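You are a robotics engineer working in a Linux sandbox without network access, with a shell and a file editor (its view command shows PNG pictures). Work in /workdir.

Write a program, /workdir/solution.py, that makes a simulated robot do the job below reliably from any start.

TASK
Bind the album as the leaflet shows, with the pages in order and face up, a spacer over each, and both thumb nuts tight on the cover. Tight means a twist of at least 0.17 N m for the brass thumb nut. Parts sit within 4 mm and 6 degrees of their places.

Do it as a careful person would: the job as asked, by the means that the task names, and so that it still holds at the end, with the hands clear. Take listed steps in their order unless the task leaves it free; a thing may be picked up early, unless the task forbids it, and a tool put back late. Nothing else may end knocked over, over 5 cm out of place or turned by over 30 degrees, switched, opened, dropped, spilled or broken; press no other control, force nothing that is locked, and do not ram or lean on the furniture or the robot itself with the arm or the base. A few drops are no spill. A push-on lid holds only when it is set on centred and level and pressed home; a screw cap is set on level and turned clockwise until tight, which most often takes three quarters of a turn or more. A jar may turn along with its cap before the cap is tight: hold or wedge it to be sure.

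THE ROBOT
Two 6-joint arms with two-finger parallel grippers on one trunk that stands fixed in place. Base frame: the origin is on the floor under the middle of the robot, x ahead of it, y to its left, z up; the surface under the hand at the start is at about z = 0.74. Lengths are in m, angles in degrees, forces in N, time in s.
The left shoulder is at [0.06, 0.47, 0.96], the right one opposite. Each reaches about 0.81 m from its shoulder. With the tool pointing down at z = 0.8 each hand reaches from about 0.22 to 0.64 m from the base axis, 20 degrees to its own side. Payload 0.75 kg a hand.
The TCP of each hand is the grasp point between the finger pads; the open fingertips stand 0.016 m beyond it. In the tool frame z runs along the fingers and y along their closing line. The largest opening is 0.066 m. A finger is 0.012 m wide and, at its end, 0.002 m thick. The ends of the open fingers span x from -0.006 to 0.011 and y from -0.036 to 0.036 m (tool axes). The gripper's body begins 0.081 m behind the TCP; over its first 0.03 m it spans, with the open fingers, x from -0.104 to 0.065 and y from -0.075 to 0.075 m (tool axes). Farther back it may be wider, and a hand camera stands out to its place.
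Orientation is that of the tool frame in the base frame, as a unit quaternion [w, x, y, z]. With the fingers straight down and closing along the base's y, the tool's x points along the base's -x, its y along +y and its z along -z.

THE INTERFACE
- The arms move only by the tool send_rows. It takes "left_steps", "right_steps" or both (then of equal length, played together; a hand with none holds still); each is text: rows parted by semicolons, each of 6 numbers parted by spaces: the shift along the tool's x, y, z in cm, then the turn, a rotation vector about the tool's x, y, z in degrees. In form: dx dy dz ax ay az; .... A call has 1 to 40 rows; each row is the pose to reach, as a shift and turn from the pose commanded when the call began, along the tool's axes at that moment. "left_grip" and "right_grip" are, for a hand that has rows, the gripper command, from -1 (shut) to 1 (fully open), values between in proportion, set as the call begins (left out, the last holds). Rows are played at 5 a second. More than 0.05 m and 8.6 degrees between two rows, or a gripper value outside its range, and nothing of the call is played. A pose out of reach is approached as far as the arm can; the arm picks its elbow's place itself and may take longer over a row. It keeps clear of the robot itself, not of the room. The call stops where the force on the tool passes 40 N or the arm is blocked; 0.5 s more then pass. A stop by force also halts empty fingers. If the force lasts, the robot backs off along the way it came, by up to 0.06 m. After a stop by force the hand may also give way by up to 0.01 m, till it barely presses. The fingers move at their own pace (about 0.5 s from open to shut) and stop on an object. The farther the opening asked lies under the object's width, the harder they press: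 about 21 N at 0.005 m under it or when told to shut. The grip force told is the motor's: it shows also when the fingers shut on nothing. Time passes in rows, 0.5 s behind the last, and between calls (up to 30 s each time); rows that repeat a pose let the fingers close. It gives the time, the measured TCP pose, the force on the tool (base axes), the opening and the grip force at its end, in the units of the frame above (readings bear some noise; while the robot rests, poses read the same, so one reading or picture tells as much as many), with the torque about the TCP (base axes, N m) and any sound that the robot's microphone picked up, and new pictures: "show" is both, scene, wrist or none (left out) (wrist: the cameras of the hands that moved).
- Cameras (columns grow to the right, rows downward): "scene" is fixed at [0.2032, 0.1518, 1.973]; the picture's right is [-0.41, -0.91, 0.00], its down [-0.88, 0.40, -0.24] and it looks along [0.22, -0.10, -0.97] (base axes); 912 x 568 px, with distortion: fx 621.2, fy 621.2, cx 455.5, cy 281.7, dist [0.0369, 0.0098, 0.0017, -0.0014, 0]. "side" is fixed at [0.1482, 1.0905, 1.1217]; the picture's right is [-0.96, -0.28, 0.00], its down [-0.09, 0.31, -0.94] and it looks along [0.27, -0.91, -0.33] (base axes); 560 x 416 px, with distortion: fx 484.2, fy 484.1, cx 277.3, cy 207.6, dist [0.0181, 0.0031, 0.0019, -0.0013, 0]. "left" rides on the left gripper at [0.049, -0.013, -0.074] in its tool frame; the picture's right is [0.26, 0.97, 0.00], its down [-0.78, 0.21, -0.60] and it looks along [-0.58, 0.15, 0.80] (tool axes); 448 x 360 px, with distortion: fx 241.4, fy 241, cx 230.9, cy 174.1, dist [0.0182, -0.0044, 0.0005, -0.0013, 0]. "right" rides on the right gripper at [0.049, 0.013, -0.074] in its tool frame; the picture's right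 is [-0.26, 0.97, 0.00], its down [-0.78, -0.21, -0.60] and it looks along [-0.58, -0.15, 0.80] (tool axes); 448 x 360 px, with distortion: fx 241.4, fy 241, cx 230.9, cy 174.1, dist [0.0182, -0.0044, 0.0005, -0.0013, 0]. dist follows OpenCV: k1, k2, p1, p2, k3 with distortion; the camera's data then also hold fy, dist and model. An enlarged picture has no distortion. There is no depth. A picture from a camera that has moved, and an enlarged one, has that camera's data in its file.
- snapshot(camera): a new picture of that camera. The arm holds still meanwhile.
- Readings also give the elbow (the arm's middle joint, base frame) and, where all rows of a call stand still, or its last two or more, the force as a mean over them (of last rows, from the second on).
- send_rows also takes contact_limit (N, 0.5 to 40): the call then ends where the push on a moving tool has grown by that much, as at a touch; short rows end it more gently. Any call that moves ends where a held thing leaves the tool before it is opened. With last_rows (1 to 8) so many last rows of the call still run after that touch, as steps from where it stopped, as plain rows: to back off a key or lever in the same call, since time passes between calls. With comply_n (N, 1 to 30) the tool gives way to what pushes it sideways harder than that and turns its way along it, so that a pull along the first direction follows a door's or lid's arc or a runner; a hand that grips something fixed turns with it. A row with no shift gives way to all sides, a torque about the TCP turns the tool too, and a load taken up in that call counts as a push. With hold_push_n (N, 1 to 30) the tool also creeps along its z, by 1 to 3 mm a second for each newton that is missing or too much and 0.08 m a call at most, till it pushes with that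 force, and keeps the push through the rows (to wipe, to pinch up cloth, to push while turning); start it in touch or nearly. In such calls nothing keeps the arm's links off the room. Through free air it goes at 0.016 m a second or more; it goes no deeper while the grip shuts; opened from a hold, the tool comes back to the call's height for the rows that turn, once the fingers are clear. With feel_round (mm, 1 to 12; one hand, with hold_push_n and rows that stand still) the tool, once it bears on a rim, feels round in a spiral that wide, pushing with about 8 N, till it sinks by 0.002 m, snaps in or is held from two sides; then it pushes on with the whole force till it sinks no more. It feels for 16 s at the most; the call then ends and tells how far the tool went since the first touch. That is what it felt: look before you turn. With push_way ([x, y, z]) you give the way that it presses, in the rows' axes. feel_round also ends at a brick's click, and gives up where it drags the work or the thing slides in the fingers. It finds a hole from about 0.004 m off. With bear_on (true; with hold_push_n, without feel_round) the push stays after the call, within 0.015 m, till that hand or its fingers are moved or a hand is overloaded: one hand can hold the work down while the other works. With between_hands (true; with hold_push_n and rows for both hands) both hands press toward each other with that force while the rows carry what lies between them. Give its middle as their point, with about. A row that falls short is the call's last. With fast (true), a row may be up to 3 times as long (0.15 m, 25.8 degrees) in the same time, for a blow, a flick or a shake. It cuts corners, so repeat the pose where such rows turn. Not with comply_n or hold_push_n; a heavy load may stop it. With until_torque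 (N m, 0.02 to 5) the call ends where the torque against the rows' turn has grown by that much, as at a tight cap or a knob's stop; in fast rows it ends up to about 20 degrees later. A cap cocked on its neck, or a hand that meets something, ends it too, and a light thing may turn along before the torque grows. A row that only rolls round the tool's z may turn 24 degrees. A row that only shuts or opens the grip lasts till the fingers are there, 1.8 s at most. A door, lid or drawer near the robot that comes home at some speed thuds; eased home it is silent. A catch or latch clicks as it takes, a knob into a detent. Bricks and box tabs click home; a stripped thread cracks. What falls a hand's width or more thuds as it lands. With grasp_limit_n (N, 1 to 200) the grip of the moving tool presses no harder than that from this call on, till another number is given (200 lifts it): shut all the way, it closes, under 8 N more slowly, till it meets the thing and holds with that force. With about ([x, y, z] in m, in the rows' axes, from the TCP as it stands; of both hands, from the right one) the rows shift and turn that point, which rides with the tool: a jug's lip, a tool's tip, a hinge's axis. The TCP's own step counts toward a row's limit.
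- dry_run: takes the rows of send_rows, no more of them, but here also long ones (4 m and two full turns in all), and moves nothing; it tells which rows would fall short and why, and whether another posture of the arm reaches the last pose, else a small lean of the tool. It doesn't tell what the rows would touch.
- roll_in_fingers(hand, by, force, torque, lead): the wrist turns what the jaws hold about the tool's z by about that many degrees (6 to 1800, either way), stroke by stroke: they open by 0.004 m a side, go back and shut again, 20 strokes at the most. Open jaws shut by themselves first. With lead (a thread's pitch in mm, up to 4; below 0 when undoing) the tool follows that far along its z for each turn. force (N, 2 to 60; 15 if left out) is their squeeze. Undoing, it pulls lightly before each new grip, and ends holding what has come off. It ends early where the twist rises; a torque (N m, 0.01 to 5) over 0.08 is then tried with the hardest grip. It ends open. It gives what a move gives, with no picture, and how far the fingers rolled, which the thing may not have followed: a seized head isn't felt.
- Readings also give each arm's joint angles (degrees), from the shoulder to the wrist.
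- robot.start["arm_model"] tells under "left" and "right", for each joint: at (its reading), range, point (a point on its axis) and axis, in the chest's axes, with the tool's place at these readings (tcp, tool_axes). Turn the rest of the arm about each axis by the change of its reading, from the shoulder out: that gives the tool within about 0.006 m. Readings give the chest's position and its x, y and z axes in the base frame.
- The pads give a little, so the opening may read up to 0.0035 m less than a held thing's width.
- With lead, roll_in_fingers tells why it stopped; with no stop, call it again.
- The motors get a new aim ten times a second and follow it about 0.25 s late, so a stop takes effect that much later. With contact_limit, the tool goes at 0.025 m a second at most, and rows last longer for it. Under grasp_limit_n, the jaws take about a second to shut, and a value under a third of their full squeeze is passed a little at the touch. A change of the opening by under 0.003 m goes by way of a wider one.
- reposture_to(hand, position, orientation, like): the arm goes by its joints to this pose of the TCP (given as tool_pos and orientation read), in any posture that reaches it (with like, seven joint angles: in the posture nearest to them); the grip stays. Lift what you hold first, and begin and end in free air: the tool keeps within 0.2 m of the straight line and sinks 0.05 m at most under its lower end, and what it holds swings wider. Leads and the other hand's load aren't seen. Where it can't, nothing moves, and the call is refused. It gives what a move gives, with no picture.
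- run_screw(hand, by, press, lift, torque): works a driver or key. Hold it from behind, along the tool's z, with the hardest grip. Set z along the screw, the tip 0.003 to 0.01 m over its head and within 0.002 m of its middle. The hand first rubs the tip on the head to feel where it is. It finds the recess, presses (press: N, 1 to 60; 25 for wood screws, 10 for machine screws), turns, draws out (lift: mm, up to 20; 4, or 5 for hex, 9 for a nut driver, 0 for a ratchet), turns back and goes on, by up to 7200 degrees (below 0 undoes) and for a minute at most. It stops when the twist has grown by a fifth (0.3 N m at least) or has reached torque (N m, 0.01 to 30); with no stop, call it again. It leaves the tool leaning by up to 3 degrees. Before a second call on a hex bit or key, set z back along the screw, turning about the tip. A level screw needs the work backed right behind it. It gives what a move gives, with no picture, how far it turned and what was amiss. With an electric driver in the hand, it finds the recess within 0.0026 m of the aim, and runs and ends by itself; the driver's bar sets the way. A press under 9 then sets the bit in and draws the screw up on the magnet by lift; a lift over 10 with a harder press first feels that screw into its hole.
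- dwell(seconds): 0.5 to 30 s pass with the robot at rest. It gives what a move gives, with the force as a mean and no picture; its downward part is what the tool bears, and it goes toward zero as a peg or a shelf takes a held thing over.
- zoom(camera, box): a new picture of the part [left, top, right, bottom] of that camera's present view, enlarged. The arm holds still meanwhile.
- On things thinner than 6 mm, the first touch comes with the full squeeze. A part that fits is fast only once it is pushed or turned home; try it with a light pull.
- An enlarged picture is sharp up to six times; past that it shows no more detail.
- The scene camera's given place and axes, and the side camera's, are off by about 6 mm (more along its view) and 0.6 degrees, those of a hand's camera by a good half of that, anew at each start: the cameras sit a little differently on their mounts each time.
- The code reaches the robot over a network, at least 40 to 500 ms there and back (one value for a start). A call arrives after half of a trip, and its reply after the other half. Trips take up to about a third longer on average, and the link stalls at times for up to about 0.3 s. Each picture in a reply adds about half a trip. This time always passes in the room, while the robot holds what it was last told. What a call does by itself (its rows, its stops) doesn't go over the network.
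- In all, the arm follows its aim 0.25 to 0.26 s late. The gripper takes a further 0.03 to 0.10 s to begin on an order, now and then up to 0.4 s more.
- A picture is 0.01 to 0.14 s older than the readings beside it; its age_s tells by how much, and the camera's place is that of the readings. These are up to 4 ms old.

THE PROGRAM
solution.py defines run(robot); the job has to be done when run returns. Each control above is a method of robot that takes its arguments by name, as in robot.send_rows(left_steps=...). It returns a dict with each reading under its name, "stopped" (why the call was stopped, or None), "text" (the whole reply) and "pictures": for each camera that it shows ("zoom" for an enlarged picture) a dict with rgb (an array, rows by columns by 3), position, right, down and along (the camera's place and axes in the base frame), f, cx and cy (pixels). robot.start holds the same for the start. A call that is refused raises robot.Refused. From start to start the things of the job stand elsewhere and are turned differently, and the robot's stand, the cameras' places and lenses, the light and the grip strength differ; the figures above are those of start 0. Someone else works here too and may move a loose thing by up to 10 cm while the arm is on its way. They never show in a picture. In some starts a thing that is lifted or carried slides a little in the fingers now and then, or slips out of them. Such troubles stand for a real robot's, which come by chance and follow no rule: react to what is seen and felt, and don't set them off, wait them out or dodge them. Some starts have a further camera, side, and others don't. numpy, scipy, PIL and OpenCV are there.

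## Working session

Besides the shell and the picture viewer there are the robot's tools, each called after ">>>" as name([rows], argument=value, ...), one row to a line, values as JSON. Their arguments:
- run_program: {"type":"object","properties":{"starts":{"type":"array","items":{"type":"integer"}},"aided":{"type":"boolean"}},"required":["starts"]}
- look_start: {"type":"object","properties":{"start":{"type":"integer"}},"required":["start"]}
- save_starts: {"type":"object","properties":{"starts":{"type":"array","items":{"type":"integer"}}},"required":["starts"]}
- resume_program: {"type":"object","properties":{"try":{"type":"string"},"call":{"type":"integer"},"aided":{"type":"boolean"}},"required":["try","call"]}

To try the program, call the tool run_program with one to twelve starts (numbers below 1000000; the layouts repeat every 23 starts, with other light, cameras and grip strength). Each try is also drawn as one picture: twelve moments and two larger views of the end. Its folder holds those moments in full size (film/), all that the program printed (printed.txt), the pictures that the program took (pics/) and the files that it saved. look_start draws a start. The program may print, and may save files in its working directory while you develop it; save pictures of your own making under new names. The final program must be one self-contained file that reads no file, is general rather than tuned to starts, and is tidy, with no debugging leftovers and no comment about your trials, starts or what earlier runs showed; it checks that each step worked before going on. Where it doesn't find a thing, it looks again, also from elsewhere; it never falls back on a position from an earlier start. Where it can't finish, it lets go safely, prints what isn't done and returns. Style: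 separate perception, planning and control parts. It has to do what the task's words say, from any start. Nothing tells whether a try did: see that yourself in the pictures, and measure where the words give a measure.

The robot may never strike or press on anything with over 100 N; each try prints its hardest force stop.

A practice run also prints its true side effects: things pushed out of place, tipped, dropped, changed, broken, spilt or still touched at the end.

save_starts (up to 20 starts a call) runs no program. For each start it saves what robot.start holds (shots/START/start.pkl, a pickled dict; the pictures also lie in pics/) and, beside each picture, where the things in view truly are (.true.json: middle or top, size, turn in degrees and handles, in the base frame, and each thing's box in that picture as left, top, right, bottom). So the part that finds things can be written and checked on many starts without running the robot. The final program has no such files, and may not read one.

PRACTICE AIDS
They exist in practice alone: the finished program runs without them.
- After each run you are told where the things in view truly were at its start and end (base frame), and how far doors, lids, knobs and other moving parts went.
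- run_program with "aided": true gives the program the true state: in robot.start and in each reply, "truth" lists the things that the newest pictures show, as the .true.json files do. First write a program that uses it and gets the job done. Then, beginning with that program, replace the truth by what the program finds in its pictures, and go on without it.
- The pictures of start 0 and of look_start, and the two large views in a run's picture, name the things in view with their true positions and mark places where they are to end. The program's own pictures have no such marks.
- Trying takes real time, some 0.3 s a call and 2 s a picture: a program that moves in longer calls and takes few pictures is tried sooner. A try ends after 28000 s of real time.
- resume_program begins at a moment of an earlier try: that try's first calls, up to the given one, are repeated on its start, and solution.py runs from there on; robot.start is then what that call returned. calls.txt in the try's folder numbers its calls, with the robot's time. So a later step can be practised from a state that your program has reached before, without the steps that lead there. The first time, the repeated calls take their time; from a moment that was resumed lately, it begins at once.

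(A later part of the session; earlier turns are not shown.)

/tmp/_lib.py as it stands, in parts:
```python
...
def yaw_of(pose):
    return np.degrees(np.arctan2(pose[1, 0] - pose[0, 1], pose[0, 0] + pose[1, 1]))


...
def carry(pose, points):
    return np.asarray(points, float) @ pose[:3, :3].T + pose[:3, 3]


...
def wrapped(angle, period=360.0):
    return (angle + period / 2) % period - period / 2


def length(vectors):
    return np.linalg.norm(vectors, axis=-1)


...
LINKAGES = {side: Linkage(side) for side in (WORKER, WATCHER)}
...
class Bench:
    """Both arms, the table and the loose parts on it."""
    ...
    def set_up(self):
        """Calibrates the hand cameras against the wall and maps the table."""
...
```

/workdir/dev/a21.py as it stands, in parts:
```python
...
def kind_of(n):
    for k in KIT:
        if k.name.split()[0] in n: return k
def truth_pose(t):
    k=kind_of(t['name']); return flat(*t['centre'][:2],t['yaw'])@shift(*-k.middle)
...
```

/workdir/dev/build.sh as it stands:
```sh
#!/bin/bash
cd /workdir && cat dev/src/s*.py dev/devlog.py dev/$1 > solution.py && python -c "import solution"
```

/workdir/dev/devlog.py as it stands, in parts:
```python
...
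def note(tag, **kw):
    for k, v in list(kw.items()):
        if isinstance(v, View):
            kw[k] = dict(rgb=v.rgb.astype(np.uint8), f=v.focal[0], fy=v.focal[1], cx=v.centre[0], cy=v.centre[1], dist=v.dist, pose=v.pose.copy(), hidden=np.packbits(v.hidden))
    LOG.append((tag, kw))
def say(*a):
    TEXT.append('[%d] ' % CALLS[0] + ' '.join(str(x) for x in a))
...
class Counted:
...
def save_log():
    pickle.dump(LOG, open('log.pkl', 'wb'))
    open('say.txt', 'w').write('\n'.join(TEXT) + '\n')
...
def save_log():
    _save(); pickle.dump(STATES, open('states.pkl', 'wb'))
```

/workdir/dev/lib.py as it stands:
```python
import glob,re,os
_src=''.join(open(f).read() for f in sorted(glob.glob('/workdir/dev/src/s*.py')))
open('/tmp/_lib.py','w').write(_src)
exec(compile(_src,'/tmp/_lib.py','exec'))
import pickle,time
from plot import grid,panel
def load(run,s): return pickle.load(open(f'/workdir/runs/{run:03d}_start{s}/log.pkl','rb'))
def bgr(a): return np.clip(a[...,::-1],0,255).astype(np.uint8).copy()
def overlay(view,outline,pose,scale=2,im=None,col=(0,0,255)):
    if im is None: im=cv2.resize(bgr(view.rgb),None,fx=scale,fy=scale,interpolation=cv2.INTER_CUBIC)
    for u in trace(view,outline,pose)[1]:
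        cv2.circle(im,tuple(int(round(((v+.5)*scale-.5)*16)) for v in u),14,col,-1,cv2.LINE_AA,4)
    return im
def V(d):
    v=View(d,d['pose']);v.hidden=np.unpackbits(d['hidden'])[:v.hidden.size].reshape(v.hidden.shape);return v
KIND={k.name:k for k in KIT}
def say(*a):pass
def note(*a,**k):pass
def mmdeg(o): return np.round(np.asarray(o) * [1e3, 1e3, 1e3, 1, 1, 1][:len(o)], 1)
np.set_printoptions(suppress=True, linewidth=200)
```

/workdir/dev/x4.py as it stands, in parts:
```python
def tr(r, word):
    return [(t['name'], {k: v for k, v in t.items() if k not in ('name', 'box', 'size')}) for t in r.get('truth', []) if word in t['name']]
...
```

View /tmp/a.png

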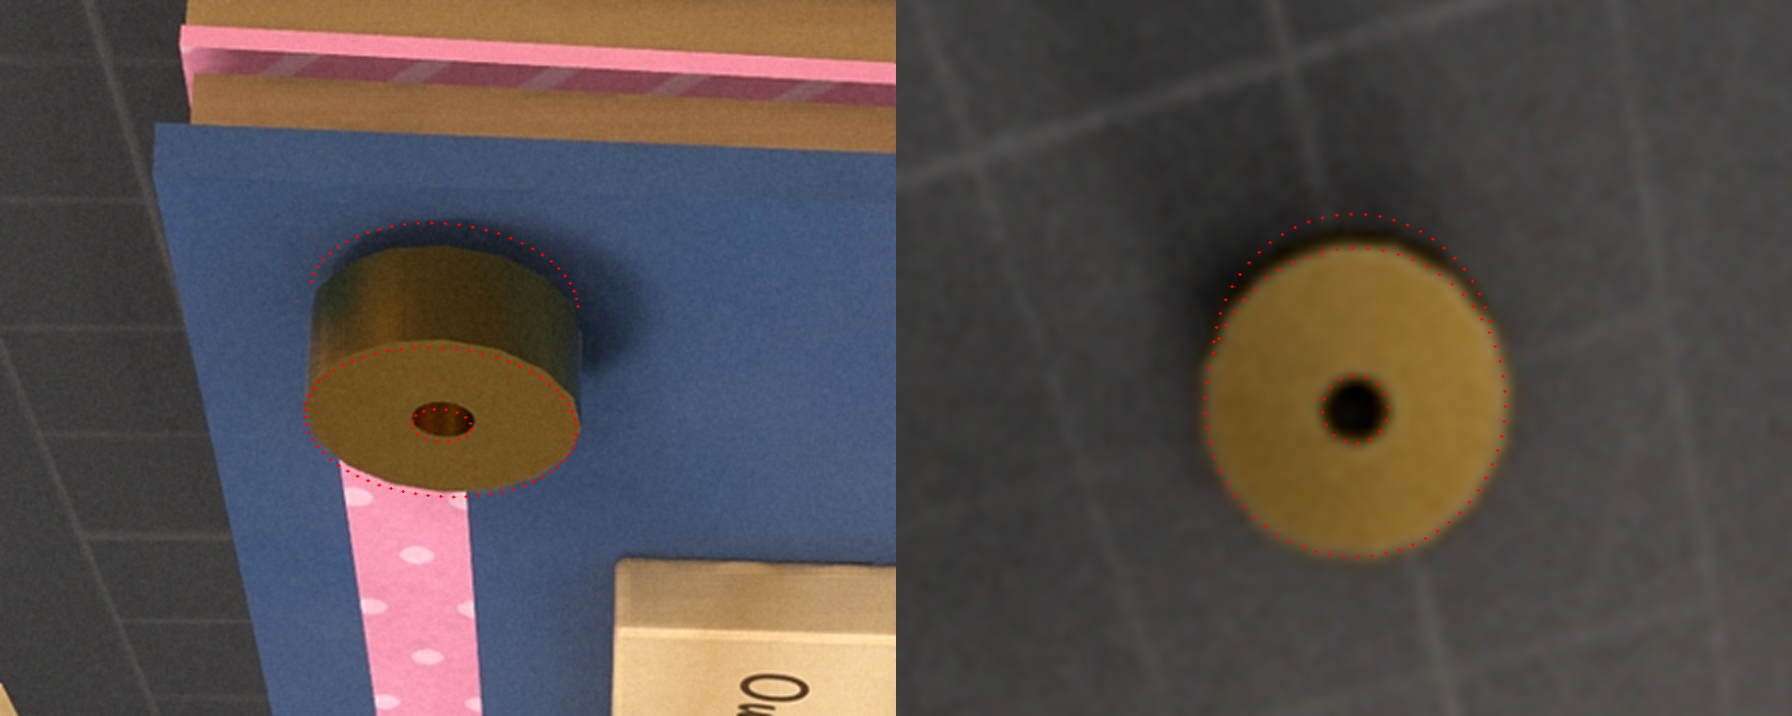

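```bash
cd /workdir/dev; cat layouts.py | head -40; cat a21.py | head -30; python - <<'E'
from lib import *
from layouts import things as tr
from a21 import kind_of,truth_pose
for s in range(23):
    out=[]
    T=tr(s)
    for t in T:
        if 'leaf' in t['name']: lf=t;continue
        k=kind_of(t['name']);P=truth_pose(t)
        best=None
        for side,L in LINKAGES.items():
            for g in k.grips:
                p=carry(P,g[0]);d=p[:2]-L.shoulder[:2];r=length(d)
                if best is None or r<best[0]:
                    best=(r,side,abs(wrapped(np.degrees(np.arctan2(d[1],d[0]))-yaw_of(P)-90,180)),p)
        if best[0]>0.62: out.append('%s%s %.2f/%d(%.2f,%.2f)'%(k.name[:3],best[1][0],best[0],best[2],*best[3][:2]))
    print(s,len(T),'leaf',lf['centre'][:2],' '.join(out))
E
```

```text
import json,glob,numpy as np,cv2
def things(s):
    T={}
    for f in sorted(glob.glob(f'/workdir/shots/{s}/pics/000_*.true.json')):
        for t in json.load(open(f))['things']:
            T[(t['name'],tuple(t['centre']))]=t
    return list(T.values())
if __name__=='__main__':
    ims=[]
    col={'orange':(0,140,255),'green':(0,170,0),'purple':(160,0,120),'yellow':(0,210,230),'pink':(180,130,255),'back':(200,60,0),'cover':(120,30,0),'spacer':(60,100,140),'nut':(0,120,160)}
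    for s in range(23):
        im=np.full((250,400,3),255,np.uint8)
        f=lambda p:(int(200-p[1]*280),int(250-(p[0]-0.02)*280))
        for m in (1,-1):
            cv2.circle(im,f((0.06,0.47*m)),int(0.6*280),(200,200,200))
        for t in things(s):
            c=np.array(t['centre'][:2]);a=np.radians(t['yaw']);ex=np.array([np.cos(a),np.sin(a)]);ey=np.array([-ex[1],ex[0]])
            k=[v for n,v in col.items() if n in t['name']];k=k[0] if k else (0,0,0)
            sz=t['size']
            P=[f(c+ex*sz[0]/2*i+ey*sz[1]/2*j) for i,j in((1,1),(1,-1),(-1,-1),(-1,1))]
            cv2.polylines(im,[np.array(P)],True,k,2)
            if any(n in t['name'] for n in('page','back','cover')):
                for j in(1,-1): cv2.circle(im,f(c-ex*(sz[0]/2-0.015)+ey*0.032*j),2,(0,0,0),-1)
        cv2.putText(im,str(s),(5,20),0,.6,(0,0,0),2);ims.append(im)
    from plot import grid
    grid(ims,4,'/tmp/a.png')
from lib import *
from layouts import things as tr
def kind_of(n):
    for k in KIT:
        if k.name.split()[0] in n: return k
def truth_pose(t):
    k=kind_of(t['name']); return flat(*t['centre'][:2],t['yaw'])@shift(*-k.middle)
if __name__=='__main__':
  ims=[]
  for s in(0,2,9,15,19):
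    L=load(13,s)
    for t,kw in L:
        if t=='fingers':
            class R: start={f"{kw['side']}_orientation":[0,0,1,0],f"{kw['side']}_tool_pos":[.4,0,1]}
            A=Arm(R,kw['side']);t0=time.time();M,sh=camera_mount(View(kw['pic'],A.mount),kw['opening']);print(s,kw['side'],np.round(offset(A.mount,M)*[1e3,1e3,1e3,1,1,1],2),round(sh,2),round(time.time()-t0,2))
    kw=[kw for t,kw in L if t=='scene'][0];v=View(kw['pic']);P=pose_from_grid(v);print('grid',v.grid_info,None if P is None else np.round(offset(v.pose,P)*[1e3,1e3,1e3,1,1,1],2))
    if P is not None:v.pose=P
    t0=time.time();T=Table(v);F=survey(v,T,KIT);print(s,round(time.time()-t0,1),np.round([T.near,T.left,T.right],3),len(F))
    o=''
    for th in F:
        t=min((t for t in kw['truth'] if kind_of(t['name'])==th.kind),key=lambda t:length(np.array(t['centre'][:2])-th.middle[:2]))
        o+=f"{th.kind.name[:4]} {th.score:.2f} {np.round((th.middle[:2]-t['centre'][:2])*1e3)} {wrapped(yaw_of(th.pose)-t['yaw'],th.kind.period or 1):.0f}; "
    print(o)
    im=bgr(v.rgb)
    for th in F: overlay(v,th.kind.outline,th.pose,1,im)
    cv2.polylines(im,[v.project(np.c_[T.leaflet,0*T.leaflet[:,0]+TABLE]).astype(np.int32)],True,(0,255,0));ims.append(im)
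  grid(ims[:4],2)Traceback (most recent call last):
  File "<stdin>", line 17, in <module>
NameError: name 'lf' is not defined
```

```bash
cd /workdir/dev; python - <<'E'
from lib import *
from layouts import things as tr
from a21 import kind_of,truth_pose
for s in range(23):
    out=[];lf={'centre':[0,0]}
    T=tr(s)
    for t in T:
        if 'leaf' in t['name']: lf=t;continue
        k=kind_of(t['name']);P=truth_pose(t)
        best=None
        for side,L in LINKAGES.items():
            for g in k.grips:
                p=carry(P,g[0]);d=p[:2]-L.shoulder[:2];r=length(d)
                if best is None or r<best[0]:
                    best=(r,side,abs(wrapped(np.degrees(np.arctan2(d[1],d[0]))-yaw_of(P)-90,180)),p)
        if best[0]>0.6: out.append('%s%s %.2f/%d(%.2f,%.2f)'%(k.name[:3],best[1][0],best[0],best[2],*best[3][:2]))
    print(s,len(T),'leaf',lf['centre'][:2],' '.join(out))
E
python layouts.py
```

```text
0 14 leaf [0, 0] bacl 0.61/67(0.55,0.11) spar 0.62/20(0.65,-0.27) pinl 0.60/63(0.62,0.25)
1 15 leaf [0.742, 0.138] 
2 14 leaf [0, 0] spar 0.63/55(0.55,-0.08)
3 14 leaf [0, 0] bacr 0.69/32(0.59,-0.03)
4 14 leaf [0, 0] spar 0.64/20(0.58,-0.10) spar 0.63/28(0.64,-0.24) nutl 0.63/74(0.59,0.13) nutr 0.62/60(0.48,-0.01)
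5 14 leaf [0, 0] spar 0.64/85(0.61,-0.13) spar 0.70/49(0.71,-0.22) pinl 0.63/48(0.62,0.17) spar 0.68/9(0.73,-0.40)
6 15 leaf [0.718, 0.115] spar 0.64/23(0.50,-0.01)
7 14 leaf [0, 0] 
8 14 leaf [0, 0] 
9 14 leaf [0, 0] spar 0.71/19(0.68,-0.12) spar 0.68/24(0.69,-0.20) spar 0.69/27(0.74,-0.38)
10 14 leaf [0, 0] bacl 0.61/43(0.50,0.05) spar 0.65/59(0.63,-0.16) spar 0.60/41(0.56,-0.14)
11 14 leaf [0, 0] bacl 0.62/87(0.55,0.09) spar 0.63/31(0.49,-0.01) spar 0.62/32(0.56,-0.10) spar 0.61/13(0.59,-0.17)
12 14 leaf [0, 0] 
13 14 leaf [0, 0] spar 0.63/49(0.58,-0.11) spar 0.64/44(0.55,-0.05) spal 0.65/32(0.59,0.09)
14 14 leaf [0, 0] spar 0.70/33(0.63,-0.06) purl 0.61/30(0.67,0.41) spar 0.64/1(0.63,-0.19) spar 0.61/12(0.67,-0.45)
15 14 leaf [0, 0] spal 0.69/74(0.62,0.07) spar 0.66/87(0.63,-0.14) nutr 0.69/77(0.59,-0.03) nutl 0.62/3(0.62,0.19)
16 15 leaf [0.74, 0.185] bacl 0.61/50(0.55,0.10) spar 0.69/59(0.64,-0.09)
17 14 leaf [0, 0] spar 0.68/83(0.63,-0.09)
18 14 leaf [0, 0] purl 0.63/74(0.69,0.40) spar 0.70/72(0.73,-0.24)
19 14 leaf [0, 0] bacl 0.61/37(0.47,0.01)
20 14 leaf [0, 0] bacl 0.64/58(0.60,0.12) spar 0.66/9(0.65,-0.17)
21 15 leaf [0.712, 0.215] nutl 0.65/23(0.54,0.03)
22 14 leaf [0, 0] spar 0.67/52(0.56,-0.03)
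```

View /tmp/a.png

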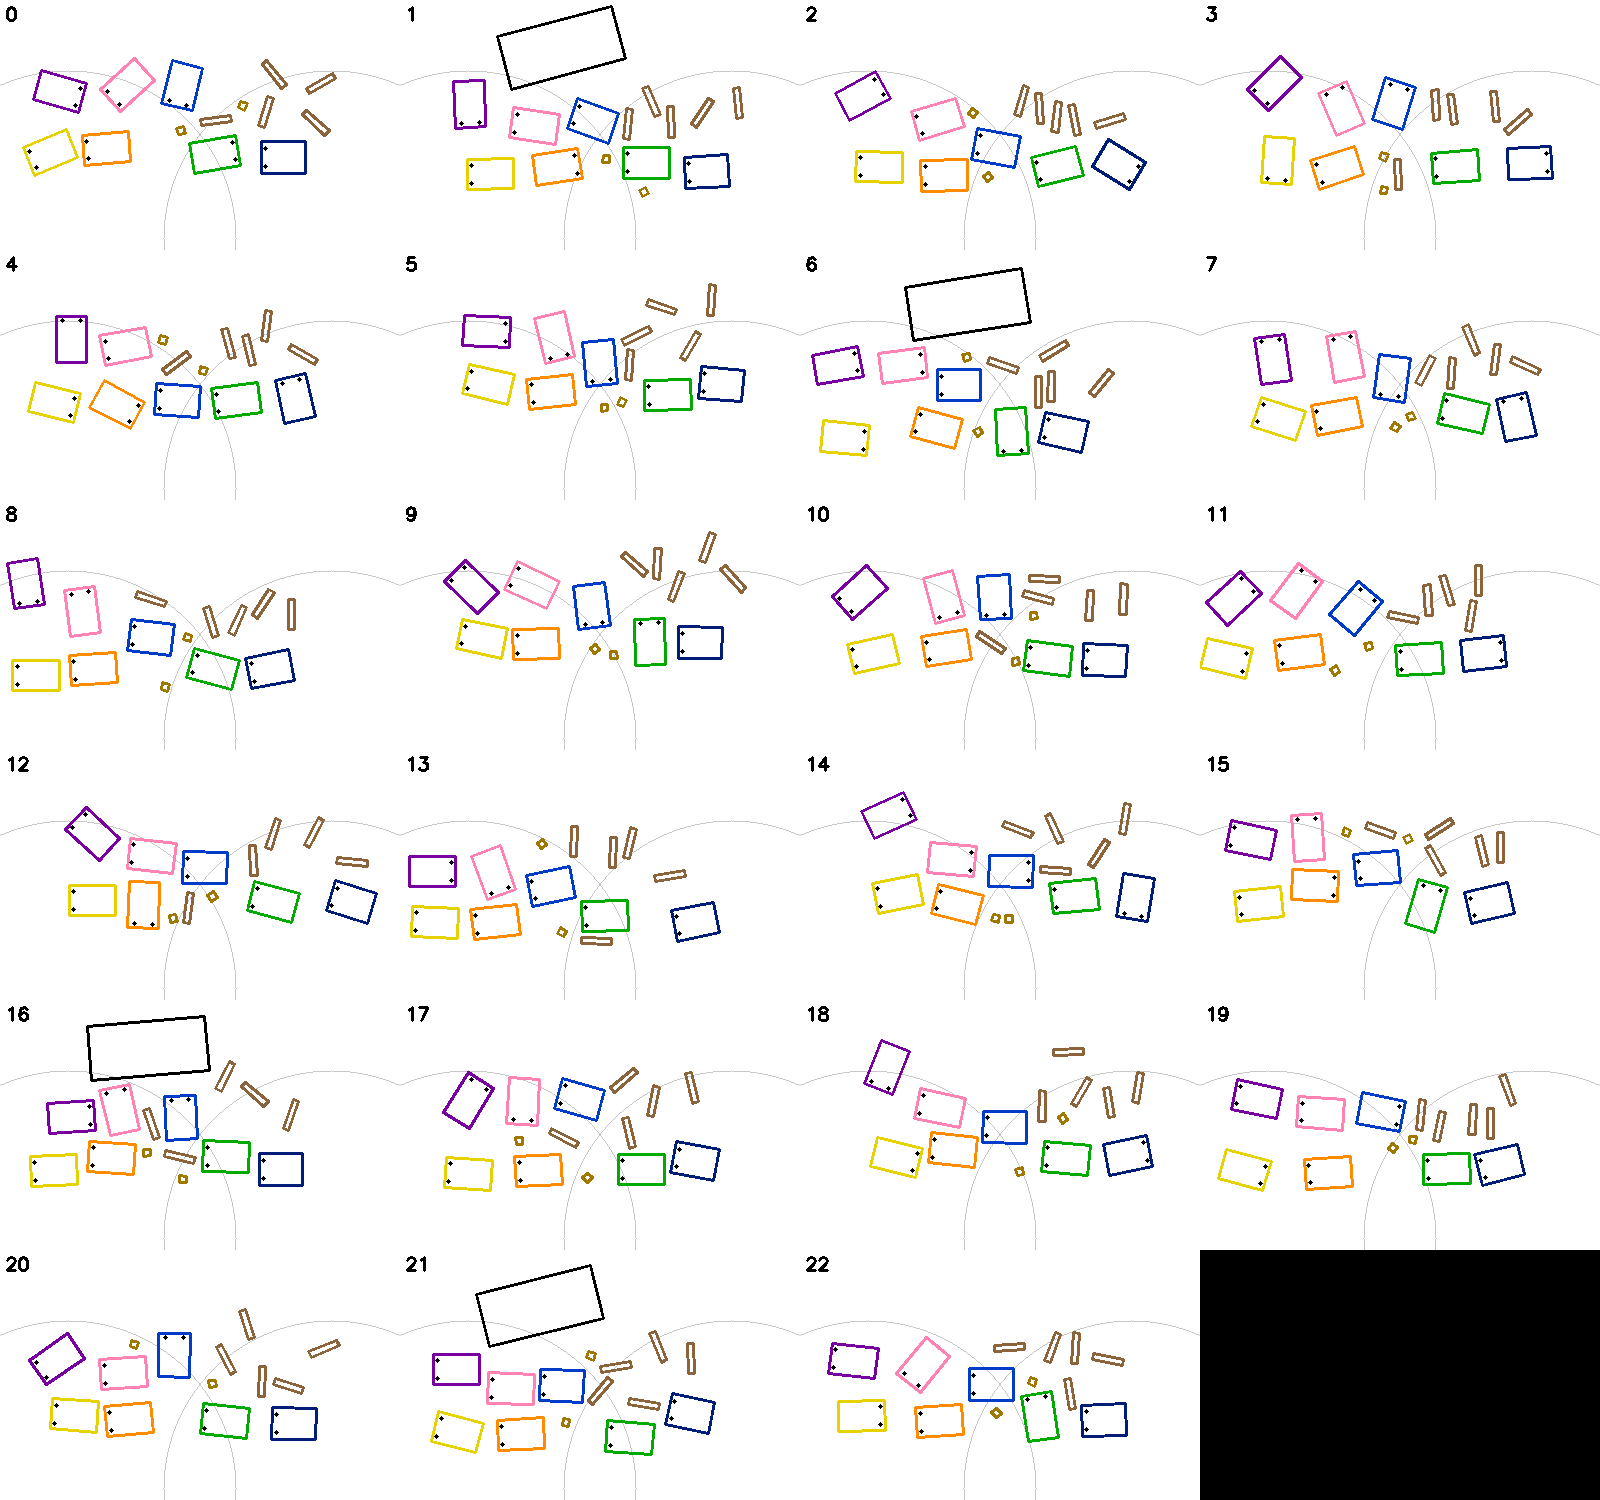

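```bash
cd /workdir/dev; cat > x5.py <<'E'

def run(robot):
    robot = Counted(robot); t0 = time.time()
    try:
        B = Bench(robot); B.set_up()
        note('mounts', mounts={s: a.mount for s, a in B.arms.items()})
        if 'side' in robot.start['pictures']: note('side', pic=robot.snapshot(camera='side')['pictures']['side'])
    except Exception:
        say(traceback.format_exc())
    say('real', t0, time.time() - t0)
    save_log()
E
./build.sh x5.py
```

```text
(no output)
```

>>> run_program(starts=[23,24,25,26,27,28,29,30,31,32,33,34], aided=true)

```text
start 23: the program ran to its end; ended at 14 s after 8 calls; force stops 0; side effects: none; picture: runs/031_start23/film.png
truly, at the start (base frame, m): album back middle [0.606, 0.064, 0.777], turned -14.0 degrees; orange album page middle [0.383, 0.334, 0.745], turned -85.0 degrees; album spacer middle [0.483, -0.057, 0.744], turned -172.0 degrees; green album page middle [0.362, -0.054, 0.745], turned 100.0 degrees; album spacer middle [0.647, -0.265, 0.744], turned 130.0 degrees; purple album page middle [0.585, 0.5, 0.745], turned 74.0 degrees; album spacer middle [0.614, -0.433, 0.744], turned 30.0 degrees; yellow album page middle [0.368, 0.534, 0.745], turned -68.0 degrees; album spacer middle [0.512, -0.235, 0.744], turned 72.0 degrees; pink album page middle [0.609, 0.259, 0.745], turned -48.0 degrees; album spacer middle [0.475, -0.414, 0.744], turned -43.0 degrees; album cover middle [0.35, -0.297, 0.747], turned -90.0 degrees; brass thumb nut middle [0.446, 0.068, 0.746], turned -165.0 degrees; brass thumb nut middle [0.535, -0.153, 0.746], turned -19.0 degrees
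truly, at the end (base frame, m): album back middle [0.606, 0.064, 0.777], turned -14.0 degrees; orange album page middle [0.383, 0.334, 0.745], turned -85.0 degrees; album spacer middle [0.483, -0.057, 0.744], turned -172.0 degrees; green album page middle [0.362, -0.054, 0.745], turned 100.0 degrees; album spacer middle [0.647, -0.265, 0.744], turned 130.0 degrees; purple album page middle [0.585, 0.5, 0.745], turned 74.0 degrees; album spacer middle [0.614, -0.433, 0.744], turned 30.0 degrees; yellow album page middle [0.368, 0.534, 0.745], turned -68.0 degrees; album spacer middle [0.512, -0.235, 0.744], turned 72.0 degrees; pink album page middle [0.609, 0.259, 0.745], turned -48.0 degrees; album spacer middle [0.475, -0.414, 0.744], turned -43.0 degrees; album cover middle [0.35, -0.297, 0.747], turned -90.0 degrees; brass thumb nut middle [0.446, 0.068, 0.746], turned -165.0 degrees; brass thumb nut middle [0.535, -0.153, 0.746], turned -19.0 degrees

start 24: the program ran to its end; ended at 16 s after 8 calls; force stops 0; side effects: none; picture: runs/031_start24/film.png
truly, at the start (base frame, m): album back middle [0.481, 0.025, 0.777], turned -110.0 degrees; orange album page middle [0.316, 0.152, 0.745], turned 99.0 degrees; album spacer middle [0.47, -0.1, 0.744], turned -95.0 degrees; green album page middle [0.331, -0.167, 0.745], turned -90.0 degrees; album spacer middle [0.551, -0.184, 0.744], turned -67.0 degrees; purple album page middle [0.54, 0.465, 0.745], turned 2.0 degrees; album spacer middle [0.477, -0.253, 0.744], turned -89.0 degrees; yellow album page middle [0.291, 0.391, 0.745], turned -89.0 degrees; album spacer middle [0.51, -0.367, 0.744], turned -124.0 degrees; pink album page middle [0.463, 0.233, 0.745], turned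 -98.0 degrees; album spacer middle [0.545, -0.493, 0.744], turned -83.0 degrees; album cover middle [0.3, -0.381, 0.747], turned -87.0 degrees; brass thumb nut middle [0.228, -0.158, 0.746], turned 28.0 degrees; brass thumb nut middle [0.345, -0.023, 0.746], turned -93.0 degrees; album leaflet middle [0.742, 0.138, 0.873], turned -75.0 degrees
truly, at the end (base frame, m): album back middle [0.481, 0.025, 0.777], turned -110.0 degrees; orange album page middle [0.316, 0.152, 0.745], turned 99.0 degrees; album spacer middle [0.47, -0.1, 0.744], turned -95.0 degrees; green album page middle [0.331, -0.167, 0.745], turned -90.0 degrees; album spacer middle [0.551, -0.184, 0.744], turned -67.0 degrees; purple album page middle [0.54, 0.465, 0.745], turned 2.0 degrees; album spacer middle [0.477, -0.253, 0.744], turned -89.0 degrees; yellow album page middle [0.291, 0.391, 0.745], turned -89.0 degrees; album spacer middle [0.51, -0.367, 0.744], turned -124.0 degrees; pink album page middle [0.463, 0.233, 0.745], turned -98.0 degrees; album spacer middle [0.545, -0.493, 0.744], turned -83.0 degrees; album cover middle [0.3, -0.381, 0.747], turned -87.0 degrees; brass thumb nut middle [0.228, -0.158, 0.746], turned 28.0 degrees; brass thumb nut middle [0.345, -0.023, 0.746], turned -93.0 degrees

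start 25: the program ran to its end; ended at 14 s after 8 calls; force stops 0; side effects: none; picture: runs/031_start25/film.png
truly, at the start (base frame, m): album back middle [0.384, 0.013, 0.777], turned -101.0 degrees; orange album page middle [0.286, 0.199, 0.745], turned -89.0 degrees; album spacer middle [0.525, -0.14, 0.744], turned 94.0 degrees; green album page middle [0.318, -0.204, 0.745], turned -76.0 degrees; album spacer middle [0.495, -0.203, 0.744], turned -97.0 degrees; purple album page middle [0.57, 0.49, 0.745], turned 119.0 degrees; album spacer middle [0.485, -0.266, 0.744], turned -80.0 degrees; yellow album page middle [0.316, 0.431, 0.745], turned -91.0 degrees; album spacer middle [0.551, -0.077, 0.744], turned -107.0 degrees; pink album page middle [0.487, 0.223, 0.745], turned -73.0 degrees; album spacer middle [0.48, -0.394, 0.744], turned -163.0 degrees; album cover middle [0.326, -0.425, 0.747], turned 58.0 degrees; brass thumb nut middle [0.509, 0.096, 0.746], turned -37.0 degrees; brass thumb nut middle [0.281, 0.043, 0.746], turned 38.0 degrees
truly, at the end (base frame, m): album back middle [0.384, 0.013, 0.777], turned -101.0 degrees; orange album page middle [0.286, 0.199, 0.745], turned -89.0 degrees; album spacer middle [0.525, -0.14, 0.744], turned 94.0 degrees; green album page middle [0.318, -0.204, 0.745], turned -76.0 degrees; album spacer middle [0.495, -0.203, 0.744], turned -97.0 degrees; purple album page middle [0.57, 0.49, 0.745], turned 119.0 degrees; album spacer middle [0.485, -0.266, 0.744], turned -80.0 degrees; yellow album page middle [0.316, 0.431, 0.745], turned -91.0 degrees; album spacer middle [0.551, -0.077, 0.744], turned -107.0 degrees; pink album page middle [0.487, 0.223, 0.745], turned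 -73.0 degrees; album spacer middle [0.48, -0.394, 0.744], turned -163.0 degrees; album cover middle [0.326, -0.425, 0.747], turned 58.0 degrees; brass thumb nut middle [0.509, 0.096, 0.746], turned -37.0 degrees; brass thumb nut middle [0.281, 0.043, 0.746], turned 38.0 degrees

start 26: the program ran to its end; ended at 14 s after 8 calls; force stops 0; side effects: none; picture: runs/031_start26/film.png
truly, at the start (base frame, m): album back middle [0.543, 0.022, 0.777], turned 162.0 degrees; orange album page middle [0.314, 0.224, 0.745], turned -72.0 degrees; album spacer middle [0.538, -0.128, 0.744], turned -87.0 degrees; green album page middle [0.318, -0.197, 0.745], turned -86.0 degrees; album spacer middle [0.522, -0.187, 0.744], turned -82.0 degrees; purple album page middle [0.615, 0.448, 0.745], turned -45.0 degrees; album spacer middle [0.289, 0.006, 0.744], turned 92.0 degrees; yellow album page middle [0.339, 0.435, 0.745], turned -4.0 degrees; album spacer middle [0.532, -0.34, 0.744], turned -84.0 degrees; pink album page middle [0.525, 0.208, 0.745], turned -157.0 degrees; album spacer middle [0.477, -0.421, 0.744], turned -140.0 degrees; album cover middle [0.33, -0.463, 0.747], turned 92.0 degrees; brass thumb nut middle [0.234, 0.057, 0.746], turned -7.0 degrees; brass thumb nut middle [0.353, 0.058, 0.746], turned 71.0 degrees
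truly, at the end (base frame, m): album back middle [0.543, 0.022, 0.777], turned 162.0 degrees; orange album page middle [0.314, 0.224, 0.745], turned -72.0 degrees; album spacer middle [0.538, -0.128, 0.744], turned -87.0 degrees; green album page middle [0.318, -0.197, 0.745], turned -86.0 degrees; album spacer middle [0.522, -0.187, 0.744], turned -82.0 degrees; purple album page middle [0.615, 0.448, 0.745], turned -45.0 degrees; album spacer middle [0.289, 0.006, 0.744], turned 92.0 degrees; yellow album page middle [0.339, 0.435, 0.745], turned -4.0 degrees; album spacer middle [0.532, -0.34, 0.744], turned -84.0 degrees; pink album page middle [0.525, 0.208, 0.745], turned -157.0 degrees; album spacer middle [0.477, -0.421, 0.744], turned -140.0 degrees; album cover middle [0.33, -0.463, 0.747], turned 92.0 degrees; brass thumb nut middle [0.234, 0.057, 0.746], turned -7.0 degrees; brass thumb nut middle [0.353, 0.058, 0.746], turned 71.0 degrees

start 27: the program ran to its end; ended at 14 s after 8 calls; force stops 0; side effects: none; picture: runs/031_start27/film.png
truly, at the start (base frame, m): album back middle [0.376, 0.08, 0.777], turned -94.0 degrees; orange album page middle [0.36, 0.295, 0.745], turned 62.0 degrees; album spacer middle [0.509, 0.084, 0.744], turned -142.0 degrees; green album page middle [0.376, -0.13, 0.745], turned -82.0 degrees; album spacer middle [0.579, -0.101, 0.744], turned -75.0 degrees; purple album page middle [0.594, 0.459, 0.745], turned -180.0 degrees; album spacer middle [0.555, -0.175, 0.744], turned -77.0 degrees; yellow album page middle [0.368, 0.52, 0.745], turned 76.0 degrees; album spacer middle [0.642, -0.237, 0.744], turned -97.0 degrees; pink album page middle [0.569, 0.266, 0.745], turned -79.0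 degrees; album spacer middle [0.539, -0.367, 0.744], turned 150.0 degrees; album cover middle [0.382, -0.34, 0.747], turned -167.0 degrees; brass thumb nut middle [0.591, 0.132, 0.746], turned 163.0 degrees; brass thumb nut middle [0.482, -0.011, 0.746], turned -103.0 degrees
truly, at the end (base frame, m): album back middle [0.376, 0.08, 0.777], turned -94.0 degrees; orange album page middle [0.36, 0.295, 0.745], turned 62.0 degrees; album spacer middle [0.509, 0.084, 0.744], turned -142.0 degrees; green album page middle [0.376, -0.13, 0.745], turned -82.0 degrees; album spacer middle [0.579, -0.101, 0.744], turned -75.0 degrees; purple album page middle [0.594, 0.459, 0.745], turned -180.0 degrees; album spacer middle [0.555, -0.175, 0.744], turned -77.0 degrees; yellow album page middle [0.368, 0.52, 0.745], turned 76.0 degrees; album spacer middle [0.642, -0.237, 0.744], turned -97.0 degrees; pink album page middle [0.569, 0.266, 0.745], turned -79.0 degrees; album spacer middle [0.539, -0.367, 0.744], turned 150.0 degrees; album cover middle [0.382, -0.34, 0.747], turned -167.0 degrees; brass thumb nut middle [0.591, 0.132, 0.746], turned 163.0 degrees; brass thumb nut middle [0.482, -0.011, 0.746], turned -103.0 degrees

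start 28: the program ran to its end; ended at 14 s after 8 calls; force stops 0; side effects: none; picture: runs/031_start28/film.png
truly, at the start (base frame, m): album back middle [0.509, 0.0, 0.777], turned 5.0 degrees; orange album page middle [0.406, 0.173, 0.745], turned -84.0 degrees; album spacer middle [0.607, -0.131, 0.744], turned 27.0 degrees; green album page middle [0.396, -0.242, 0.745], turned -89.0 degrees; album spacer middle [0.502, -0.105, 0.744], turned 87.0 degrees; purple album page middle [0.622, 0.405, 0.745], turned 88.0 degrees; album spacer middle [0.569, -0.323, 0.744], turned -121.0 degrees; yellow album page middle [0.434, 0.399, 0.745], turned -103.0 degrees; album spacer middle [0.709, -0.219, 0.744], turned -19.0 degrees; pink album page middle [0.6, 0.162, 0.745], turned 13.0 degrees; album spacer middle [0.734, -0.398, 0.744], turned 87.0 degrees; album cover middle [0.432, -0.434, 0.747], turned -95.0 degrees; brass thumb nut middle [0.35, -0.016, 0.746], turned 1.0 degrees; brass thumb nut middle [0.369, -0.079, 0.746], turned -23.0 degrees
truly, at the end (base frame, m): album back middle [0.509, 0.0, 0.777], turned 5.0 degrees; orange album page middle [0.406, 0.173, 0.745], turned -84.0 degrees; album spacer middle [0.607, -0.131, 0.744], turned 27.0 degrees; green album page middle [0.396, -0.242, 0.745], turned -89.0 degrees; album spacer middle [0.502, -0.105, 0.744], turned 87.0 degrees; purple album page middle [0.622, 0.405, 0.745], turned 88.0 degrees; album spacer middle [0.569, -0.323, 0.744], turned -121.0 degrees; yellow album page middle [0.434, 0.399, 0.745], turned -103.0 degrees; album spacer middle [0.709, -0.219, 0.744], turned -19.0 degrees; pink album page middle [0.6, 0.162, 0.745], turned 13.0 degrees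; album spacer middle [0.734, -0.398, 0.744], turned 87.0 degrees; album cover middle [0.432, -0.434, 0.747], turned -95.0 degrees; brass thumb nut middle [0.35, -0.016, 0.746], turned 1.0 degrees; brass thumb nut middle [0.369, -0.079, 0.746], turned -23.0 degrees

start 29: the program ran to its end; ended at 16 s after 8 calls; force stops 0; side effects: none; picture: runs/031_start29/film.png
truly, at the start (base frame, m): album back middle [0.43, 0.147, 0.777], turned -90.0 degrees; orange album page middle [0.278, 0.227, 0.745], turned -105.0 degrees; album spacer middle [0.501, -0.011, 0.744], turned -20.0 degrees; green album page middle [0.265, -0.042, 0.745], turned 3.0 degrees; album spacer middle [0.406, -0.137, 0.744], turned -90.0 degrees; purple album page middle [0.5, 0.58, 0.745], turned 101.0 degrees; album spacer middle [0.553, -0.194, 0.744], turned -149.0 degrees; yellow album page middle [0.24, 0.553, 0.745], turned 84.0 degrees; album spacer middle [0.425, -0.183, 0.744], turned -91.0 degrees; pink album page middle [0.5, 0.346, 0.745], turned 97.0 degrees; album spacer middle [0.438, -0.362, 0.744], turned 51.0 degrees; album cover middle [0.262, -0.227, 0.747], turned -103.0 degrees; brass thumb nut middle [0.53, 0.119, 0.746], turned -76.0 degrees; brass thumb nut middle [0.263, 0.078, 0.746], turned 33.0 degrees; album leaflet middle [0.718, 0.115, 0.873], turned -81.0 degrees
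truly, at the end (base frame, m): album back middle [0.43, 0.147, 0.777], turned -90.0 degrees; orange album page middle [0.278, 0.227, 0.745], turned -105.0 degrees; album spacer middle [0.501, -0.011, 0.744], turned -20.0 degrees; green album page middle [0.265, -0.042, 0.745], turned 3.0 degrees; album spacer middle [0.406, -0.137, 0.744], turned -90.0 degrees; purple album page middle [0.5, 0.58, 0.745], turned 101.0 degrees; album spacer middle [0.553, -0.194, 0.744], turned -149.0 degrees; yellow album page middle [0.24, 0.553, 0.745], turned 84.0 degrees; album spacer middle [0.425, -0.183, 0.744], turned -91.0 degrees; pink album page middle [0.5, 0.346, 0.745], turned 97.0 degrees; album spacer middle [0.438, -0.362, 0.744], turned 51.0 degrees; album cover middle [0.262, -0.227, 0.747], turned -103.0 degrees; brass thumb nut middle [0.53, 0.119, 0.746], turned -76.0 degrees; brass thumb nut middle [0.263, 0.078, 0.746], turned 33.0 degrees

start 30: the program ran to its end; ended at 15 s after 8 calls; force stops 0; side effects: none; picture: runs/031_start30/film.png
truly, at the start (base frame, m): album back middle [0.455, 0.028, 0.777], turned -8.0 degrees; orange album page middle [0.319, 0.225, 0.745], turned -79.0 degrees; album spacer middle [0.473, -0.183, 0.744], turned -94.0 degrees; green album page middle [0.328, -0.226, 0.745], turned -103.0 degrees; album spacer middle [0.482, -0.09, 0.744], turned -118.0 degrees; purple album page middle [0.522, 0.454, 0.745], turned -172.0 degrees; album spacer middle [0.591, -0.254, 0.744], turned -67.0 degrees; yellow album page middle [0.31, 0.435, 0.745], turned -108.0 degrees; album spacer middle [0.522, -0.341, 0.744], turned -97.0 degrees; pink album page middle [0.532, 0.196, 0.745], turned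 -170.0 degrees; album spacer middle [0.499, -0.446, 0.744], turned 156.0 degrees; album cover middle [0.316, -0.415, 0.747], turned -168.0 degrees; brass thumb nut middle [0.318, -0.039, 0.746], turned -70.0 degrees; brass thumb nut middle [0.28, 0.016, 0.746], turned -35.0 degrees
truly, at the end (base frame, m): album back middle [0.455, 0.028, 0.777], turned -8.0 degrees; orange album page middle [0.319, 0.225, 0.745], turned -79.0 degrees; album spacer middle [0.473, -0.183, 0.744], turned -94.0 degrees; green album page middle [0.328, -0.226, 0.745], turned -103.0 degrees; album spacer middle [0.482, -0.09, 0.744], turned -118.0 degrees; purple album page middle [0.522, 0.454, 0.745], turned -172.0 degrees; album spacer middle [0.591, -0.254, 0.744], turned -67.0 degrees; yellow album page middle [0.31, 0.435, 0.745], turned -108.0 degrees; album spacer middle [0.522, -0.341, 0.744], turned -97.0 degrees; pink album page middle [0.532, 0.196, 0.745], turned -170.0 degrees; album spacer middle [0.499, -0.446, 0.744], turned 156.0 degrees; album cover middle [0.316, -0.415, 0.747], turned -168.0 degrees; brass thumb nut middle [0.318, -0.039, 0.746], turned -70.0 degrees; brass thumb nut middle [0.28, 0.016, 0.746], turned -35.0 degrees

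start 31: the program ran to its end; ended at 17 s after 8 calls; force stops 0; side effects: none; picture: runs/031_start31/film.png
truly, at the start (base frame, m): album back middle [0.421, 0.175, 0.777], turned -97.0 degrees; orange album page middle [0.309, 0.381, 0.745], turned -86.0 degrees; album spacer middle [0.559, 0.174, 0.744], turned -19.0 degrees; green album page middle [0.309, -0.047, 0.745], turned -105.0 degrees; album spacer middle [0.505, -0.326, 0.744], turned -90.0 degrees; purple album page middle [0.613, 0.621, 0.745], turned 8.0 degrees; album spacer middle [0.477, -0.04, 0.744], turned -73.0 degrees; yellow album page middle [0.286, 0.586, 0.745], turned -90.0 degrees; album spacer middle [0.483, -0.135, 0.744], turned 65.0 degrees; pink album page middle [0.514, 0.42, 0.745], turned -173.0 degrees; album spacer middle [0.542, -0.225, 0.744], turned -123.0 degrees; album cover middle [0.309, -0.251, 0.747], turned -79.0 degrees; brass thumb nut middle [0.245, 0.124, 0.746], turned 166.0 degrees; brass thumb nut middle [0.422, 0.044, 0.746], turned -15.0 degrees
truly, at the end (base frame, m): album back middle [0.421, 0.175, 0.777], turned -97.0 degrees; orange album page middle [0.309, 0.381, 0.745], turned -86.0 degrees; album spacer middle [0.559, 0.174, 0.744], turned -19.0 degrees; green album page middle [0.309, -0.047, 0.745], turned -105.0 degrees; album spacer middle [0.505, -0.326, 0.744], turned -90.0 degrees; purple album page middle [0.613, 0.621, 0.745], turned 8.0 degrees; album spacer middle [0.477, -0.04, 0.744], turned -73.0 degrees; yellow album page middle [0.286, 0.586, 0.745], turned -90.0 degrees; album spacer middle [0.483, -0.135, 0.744], turned 65.0 degrees; pink album page middle [0.514, 0.42, 0.745], turned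 -173.0 degrees; album spacer middle [0.542, -0.225, 0.744], turned -123.0 degrees; album cover middle [0.309, -0.251, 0.747], turned -79.0 degrees; brass thumb nut middle [0.245, 0.124, 0.746], turned 166.0 degrees; brass thumb nut middle [0.422, 0.044, 0.746], turned -15.0 degrees

start 32: the program ran to its end; ended at 14 s after 8 calls; force stops 0; side effects: none; picture: runs/031_start32/film.png
truly, at the start (base frame, m): album back middle [0.535, 0.029, 0.777], turned 7.0 degrees; orange album page middle [0.399, 0.228, 0.745], turned -89.0 degrees; album spacer middle [0.683, -0.123, 0.744], turned 139.0 degrees; green album page middle [0.406, -0.178, 0.745], turned -179.0 degrees; album spacer middle [0.631, -0.476, 0.744], turned 133.0 degrees; purple album page middle [0.602, 0.459, 0.745], turned -134.0 degrees; album spacer middle [0.685, -0.205, 0.744], turned -92.0 degrees; yellow album page middle [0.417, 0.422, 0.745], turned -102.0 degrees; album spacer middle [0.604, -0.273, 0.744], turned -111.0 degrees; pink album page middle [0.609, 0.244, 0.745], turned -115.0 degrees; album spacer middle [0.743, -0.384, 0.744], turned -110.0 degrees; album cover middle [0.403, -0.358, 0.747], turned -91.0 degrees; brass thumb nut middle [0.359, -0.049, 0.746], turned 4.0 degrees; brass thumb nut middle [0.38, 0.018, 0.746], turned 130.0 degrees
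truly, at the end (base frame, m): album back middle [0.535, 0.029, 0.777], turned 7.0 degrees; orange album page middle [0.399, 0.228, 0.745], turned -89.0 degrees; album spacer middle [0.683, -0.123, 0.744], turned 139.0 degrees; green album page middle [0.406, -0.178, 0.745], turned -179.0 degrees; album spacer middle [0.631, -0.476, 0.744], turned 133.0 degrees; purple album page middle [0.602, 0.459, 0.745], turned -134.0 degrees; album spacer middle [0.685, -0.205, 0.744], turned -92.0 degrees; yellow album page middle [0.417, 0.422, 0.745], turned -102.0 degrees; album spacer middle [0.604, -0.273, 0.744], turned -111.0 degrees; pink album page middle [0.609, 0.244, 0.745], turned -115.0 degrees; album spacer middle [0.743, -0.384, 0.744], turned -110.0 degrees; album cover middle [0.403, -0.358, 0.747], turned -91.0 degrees; brass thumb nut middle [0.359, -0.049, 0.746], turned 4.0 degrees; brass thumb nut middle [0.38, 0.018, 0.746], turned 130.0 degrees

start 33: the program ran to its end; ended at 17 s after 8 calls; force stops 0; side effects: none; picture: runs/031_start33/film.png
truly, at the start (base frame, m): album back middle [0.566, 0.019, 0.777], turned 3.0 degrees; orange album page middle [0.384, 0.191, 0.745], turned -81.0 degrees; album spacer middle [0.632, -0.159, 0.744], turned 178.0 degrees; green album page middle [0.346, -0.172, 0.745], turned -97.0 degrees; album spacer middle [0.536, -0.32, 0.744], turned -92.0 degrees; purple album page middle [0.582, 0.501, 0.745], turned -48.0 degrees; album spacer middle [0.405, 0.033, 0.744], turned 146.0 degrees; yellow album page middle [0.363, 0.453, 0.745], turned -77.0 degrees; album spacer middle [0.559, -0.441, 0.744], turned -92.0 degrees; pink album page middle [0.567, 0.201, 0.745],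 turned 15.0 degrees; album spacer middle [0.565, -0.137, 0.744], turned 165.0 degrees; album cover middle [0.341, -0.374, 0.747], turned -92.0 degrees; brass thumb nut middle [0.499, -0.121, 0.746], turned -175.0 degrees; brass thumb nut middle [0.336, -0.056, 0.746], turned -177.0 degrees
truly, at the end (base frame, m): album back middle [0.566, 0.019, 0.777], turned 3.0 degrees; orange album page middle [0.384, 0.191, 0.745], turned -81.0 degrees; album spacer middle [0.632, -0.159, 0.744], turned 178.0 degrees; green album page middle [0.346, -0.172, 0.745], turned -97.0 degrees; album spacer middle [0.536, -0.32, 0.744], turned -92.0 degrees; purple album page middle [0.582, 0.501, 0.745], turned -48.0 degrees; album spacer middle [0.405, 0.033, 0.744], turned 146.0 degrees; yellow album page middle [0.363, 0.453, 0.745], turned -77.0 degrees; album spacer middle [0.559, -0.441, 0.744], turned -92.0 degrees; pink album page middle [0.567, 0.201, 0.745], turned 15.0 degrees; album spacer middle [0.565, -0.137, 0.744], turned 165.0 degrees; album cover middle [0.341, -0.374, 0.747], turned -92.0 degrees; brass thumb nut middle [0.499, -0.121, 0.746], turned -175.0 degrees; brass thumb nut middle [0.336, -0.056, 0.746], turned -177.0 degrees

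start 34: the program ran to its end; ended at 17 s after 8 calls; force stops 0; side effects: none; picture: runs/031_start34/film.png
truly, at the start (base frame, m): album back middle [0.526, 0.157, 0.777], turned 140.0 degrees; orange album page middle [0.369, 0.358, 0.745], turned -83.0 degrees; album spacer middle [0.492, -0.011, 0.744], turned -12.0 degrees; green album page middle [0.344, -0.07, 0.745], turned -87.0 degrees; album spacer middle [0.626, -0.28, 0.744], turned 91.0 degrees; purple album page middle [0.561, 0.593, 0.745], turned 133.0 degrees; album spacer middle [0.555, -0.1, 0.744], turned 94.0 degrees; yellow album page middle [0.347, 0.62, 0.745], turned 77.0 degrees; album spacer middle [0.59, -0.167, 0.744], turned -74.0 degrees; pink album page middle [0.588, 0.368, 0.745], turned 143.0 degrees; album spacer middle [0.499, -0.254, 0.744], turned -99.0 degrees; album cover middle [0.365, -0.297, 0.747], turned 96.0 degrees; brass thumb nut middle [0.304, 0.231, 0.746], turned 35.0 degrees; brass thumb nut middle [0.39, 0.112, 0.746], turned 104.0 degrees
truly, at the end (base frame, m): album back middle [0.526, 0.157, 0.777], turned 140.0 degrees; orange album page middle [0.369, 0.358, 0.745], turned -83.0 degrees; album spacer middle [0.492, -0.011, 0.744], turned -12.0 degrees; green album page middle [0.344, -0.07, 0.745], turned -87.0 degrees; album spacer middle [0.626, -0.28, 0.744], turned 91.0 degrees; purple album page middle [0.561, 0.593, 0.745], turned 133.0 degrees; album spacer middle [0.555, -0.1, 0.744], turned 94.0 degrees; yellow album page middle [0.347, 0.62, 0.745], turned 77.0 degrees; album spacer middle [0.59, -0.167, 0.744], turned -74.0 degrees; pink album page middle [0.588, 0.368, 0.745], turned 143.0 degrees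; album spacer middle [0.499, -0.254, 0.744], turned -99.0 degrees; album cover middle [0.365, -0.297, 0.747], turned 96.0 degrees; brass thumb nut middle [0.304, 0.231, 0.746], turned 35.0 degrees; brass thumb nut middle [0.39, 0.112, 0.746], turned 104.0 degrees
```

```bash
cd /workdir/runs; tail -qn 3 031_*/say.txt | cut -c1-200
```

```text
[7] map 14 []
[8] real 1798061899.4295092 14.456838607788086
[7] map 14 [('nut', np.float64(0.56))]
[8] real 1798061874.1242106 16.3972749710083
[7] map 14 []
[8] real 1798061868.5549176 16.546052932739258
[7] map 14 [('nut', np.float64(0.61))]
[8] real 1798061897.1745188 15.75366473197937
[7] map 14 []
[8] real 1798061896.9991355 15.218337059020996
[7] map 14 []
[8] real 1798061868.4289436 16.51481008529663
[7] map 14 []
[8] real 1798061870.241033 16.815555572509766
[7] map 12 []
[8] real 1798061842.3596945 17.159302473068237
[7] map 14 []
[8] real 1798061898.271308 16.38631582260132
[7] map 14 []
[8] real 1798061841.1133873 16.579631805419922
[7] map 14 []
[8] real 1798061838.3862286 15.31730318069458
[7] map 14 [('nut', np.float64(0.56))]
[8] real 1798061842.7183368 18.35219979286194
```

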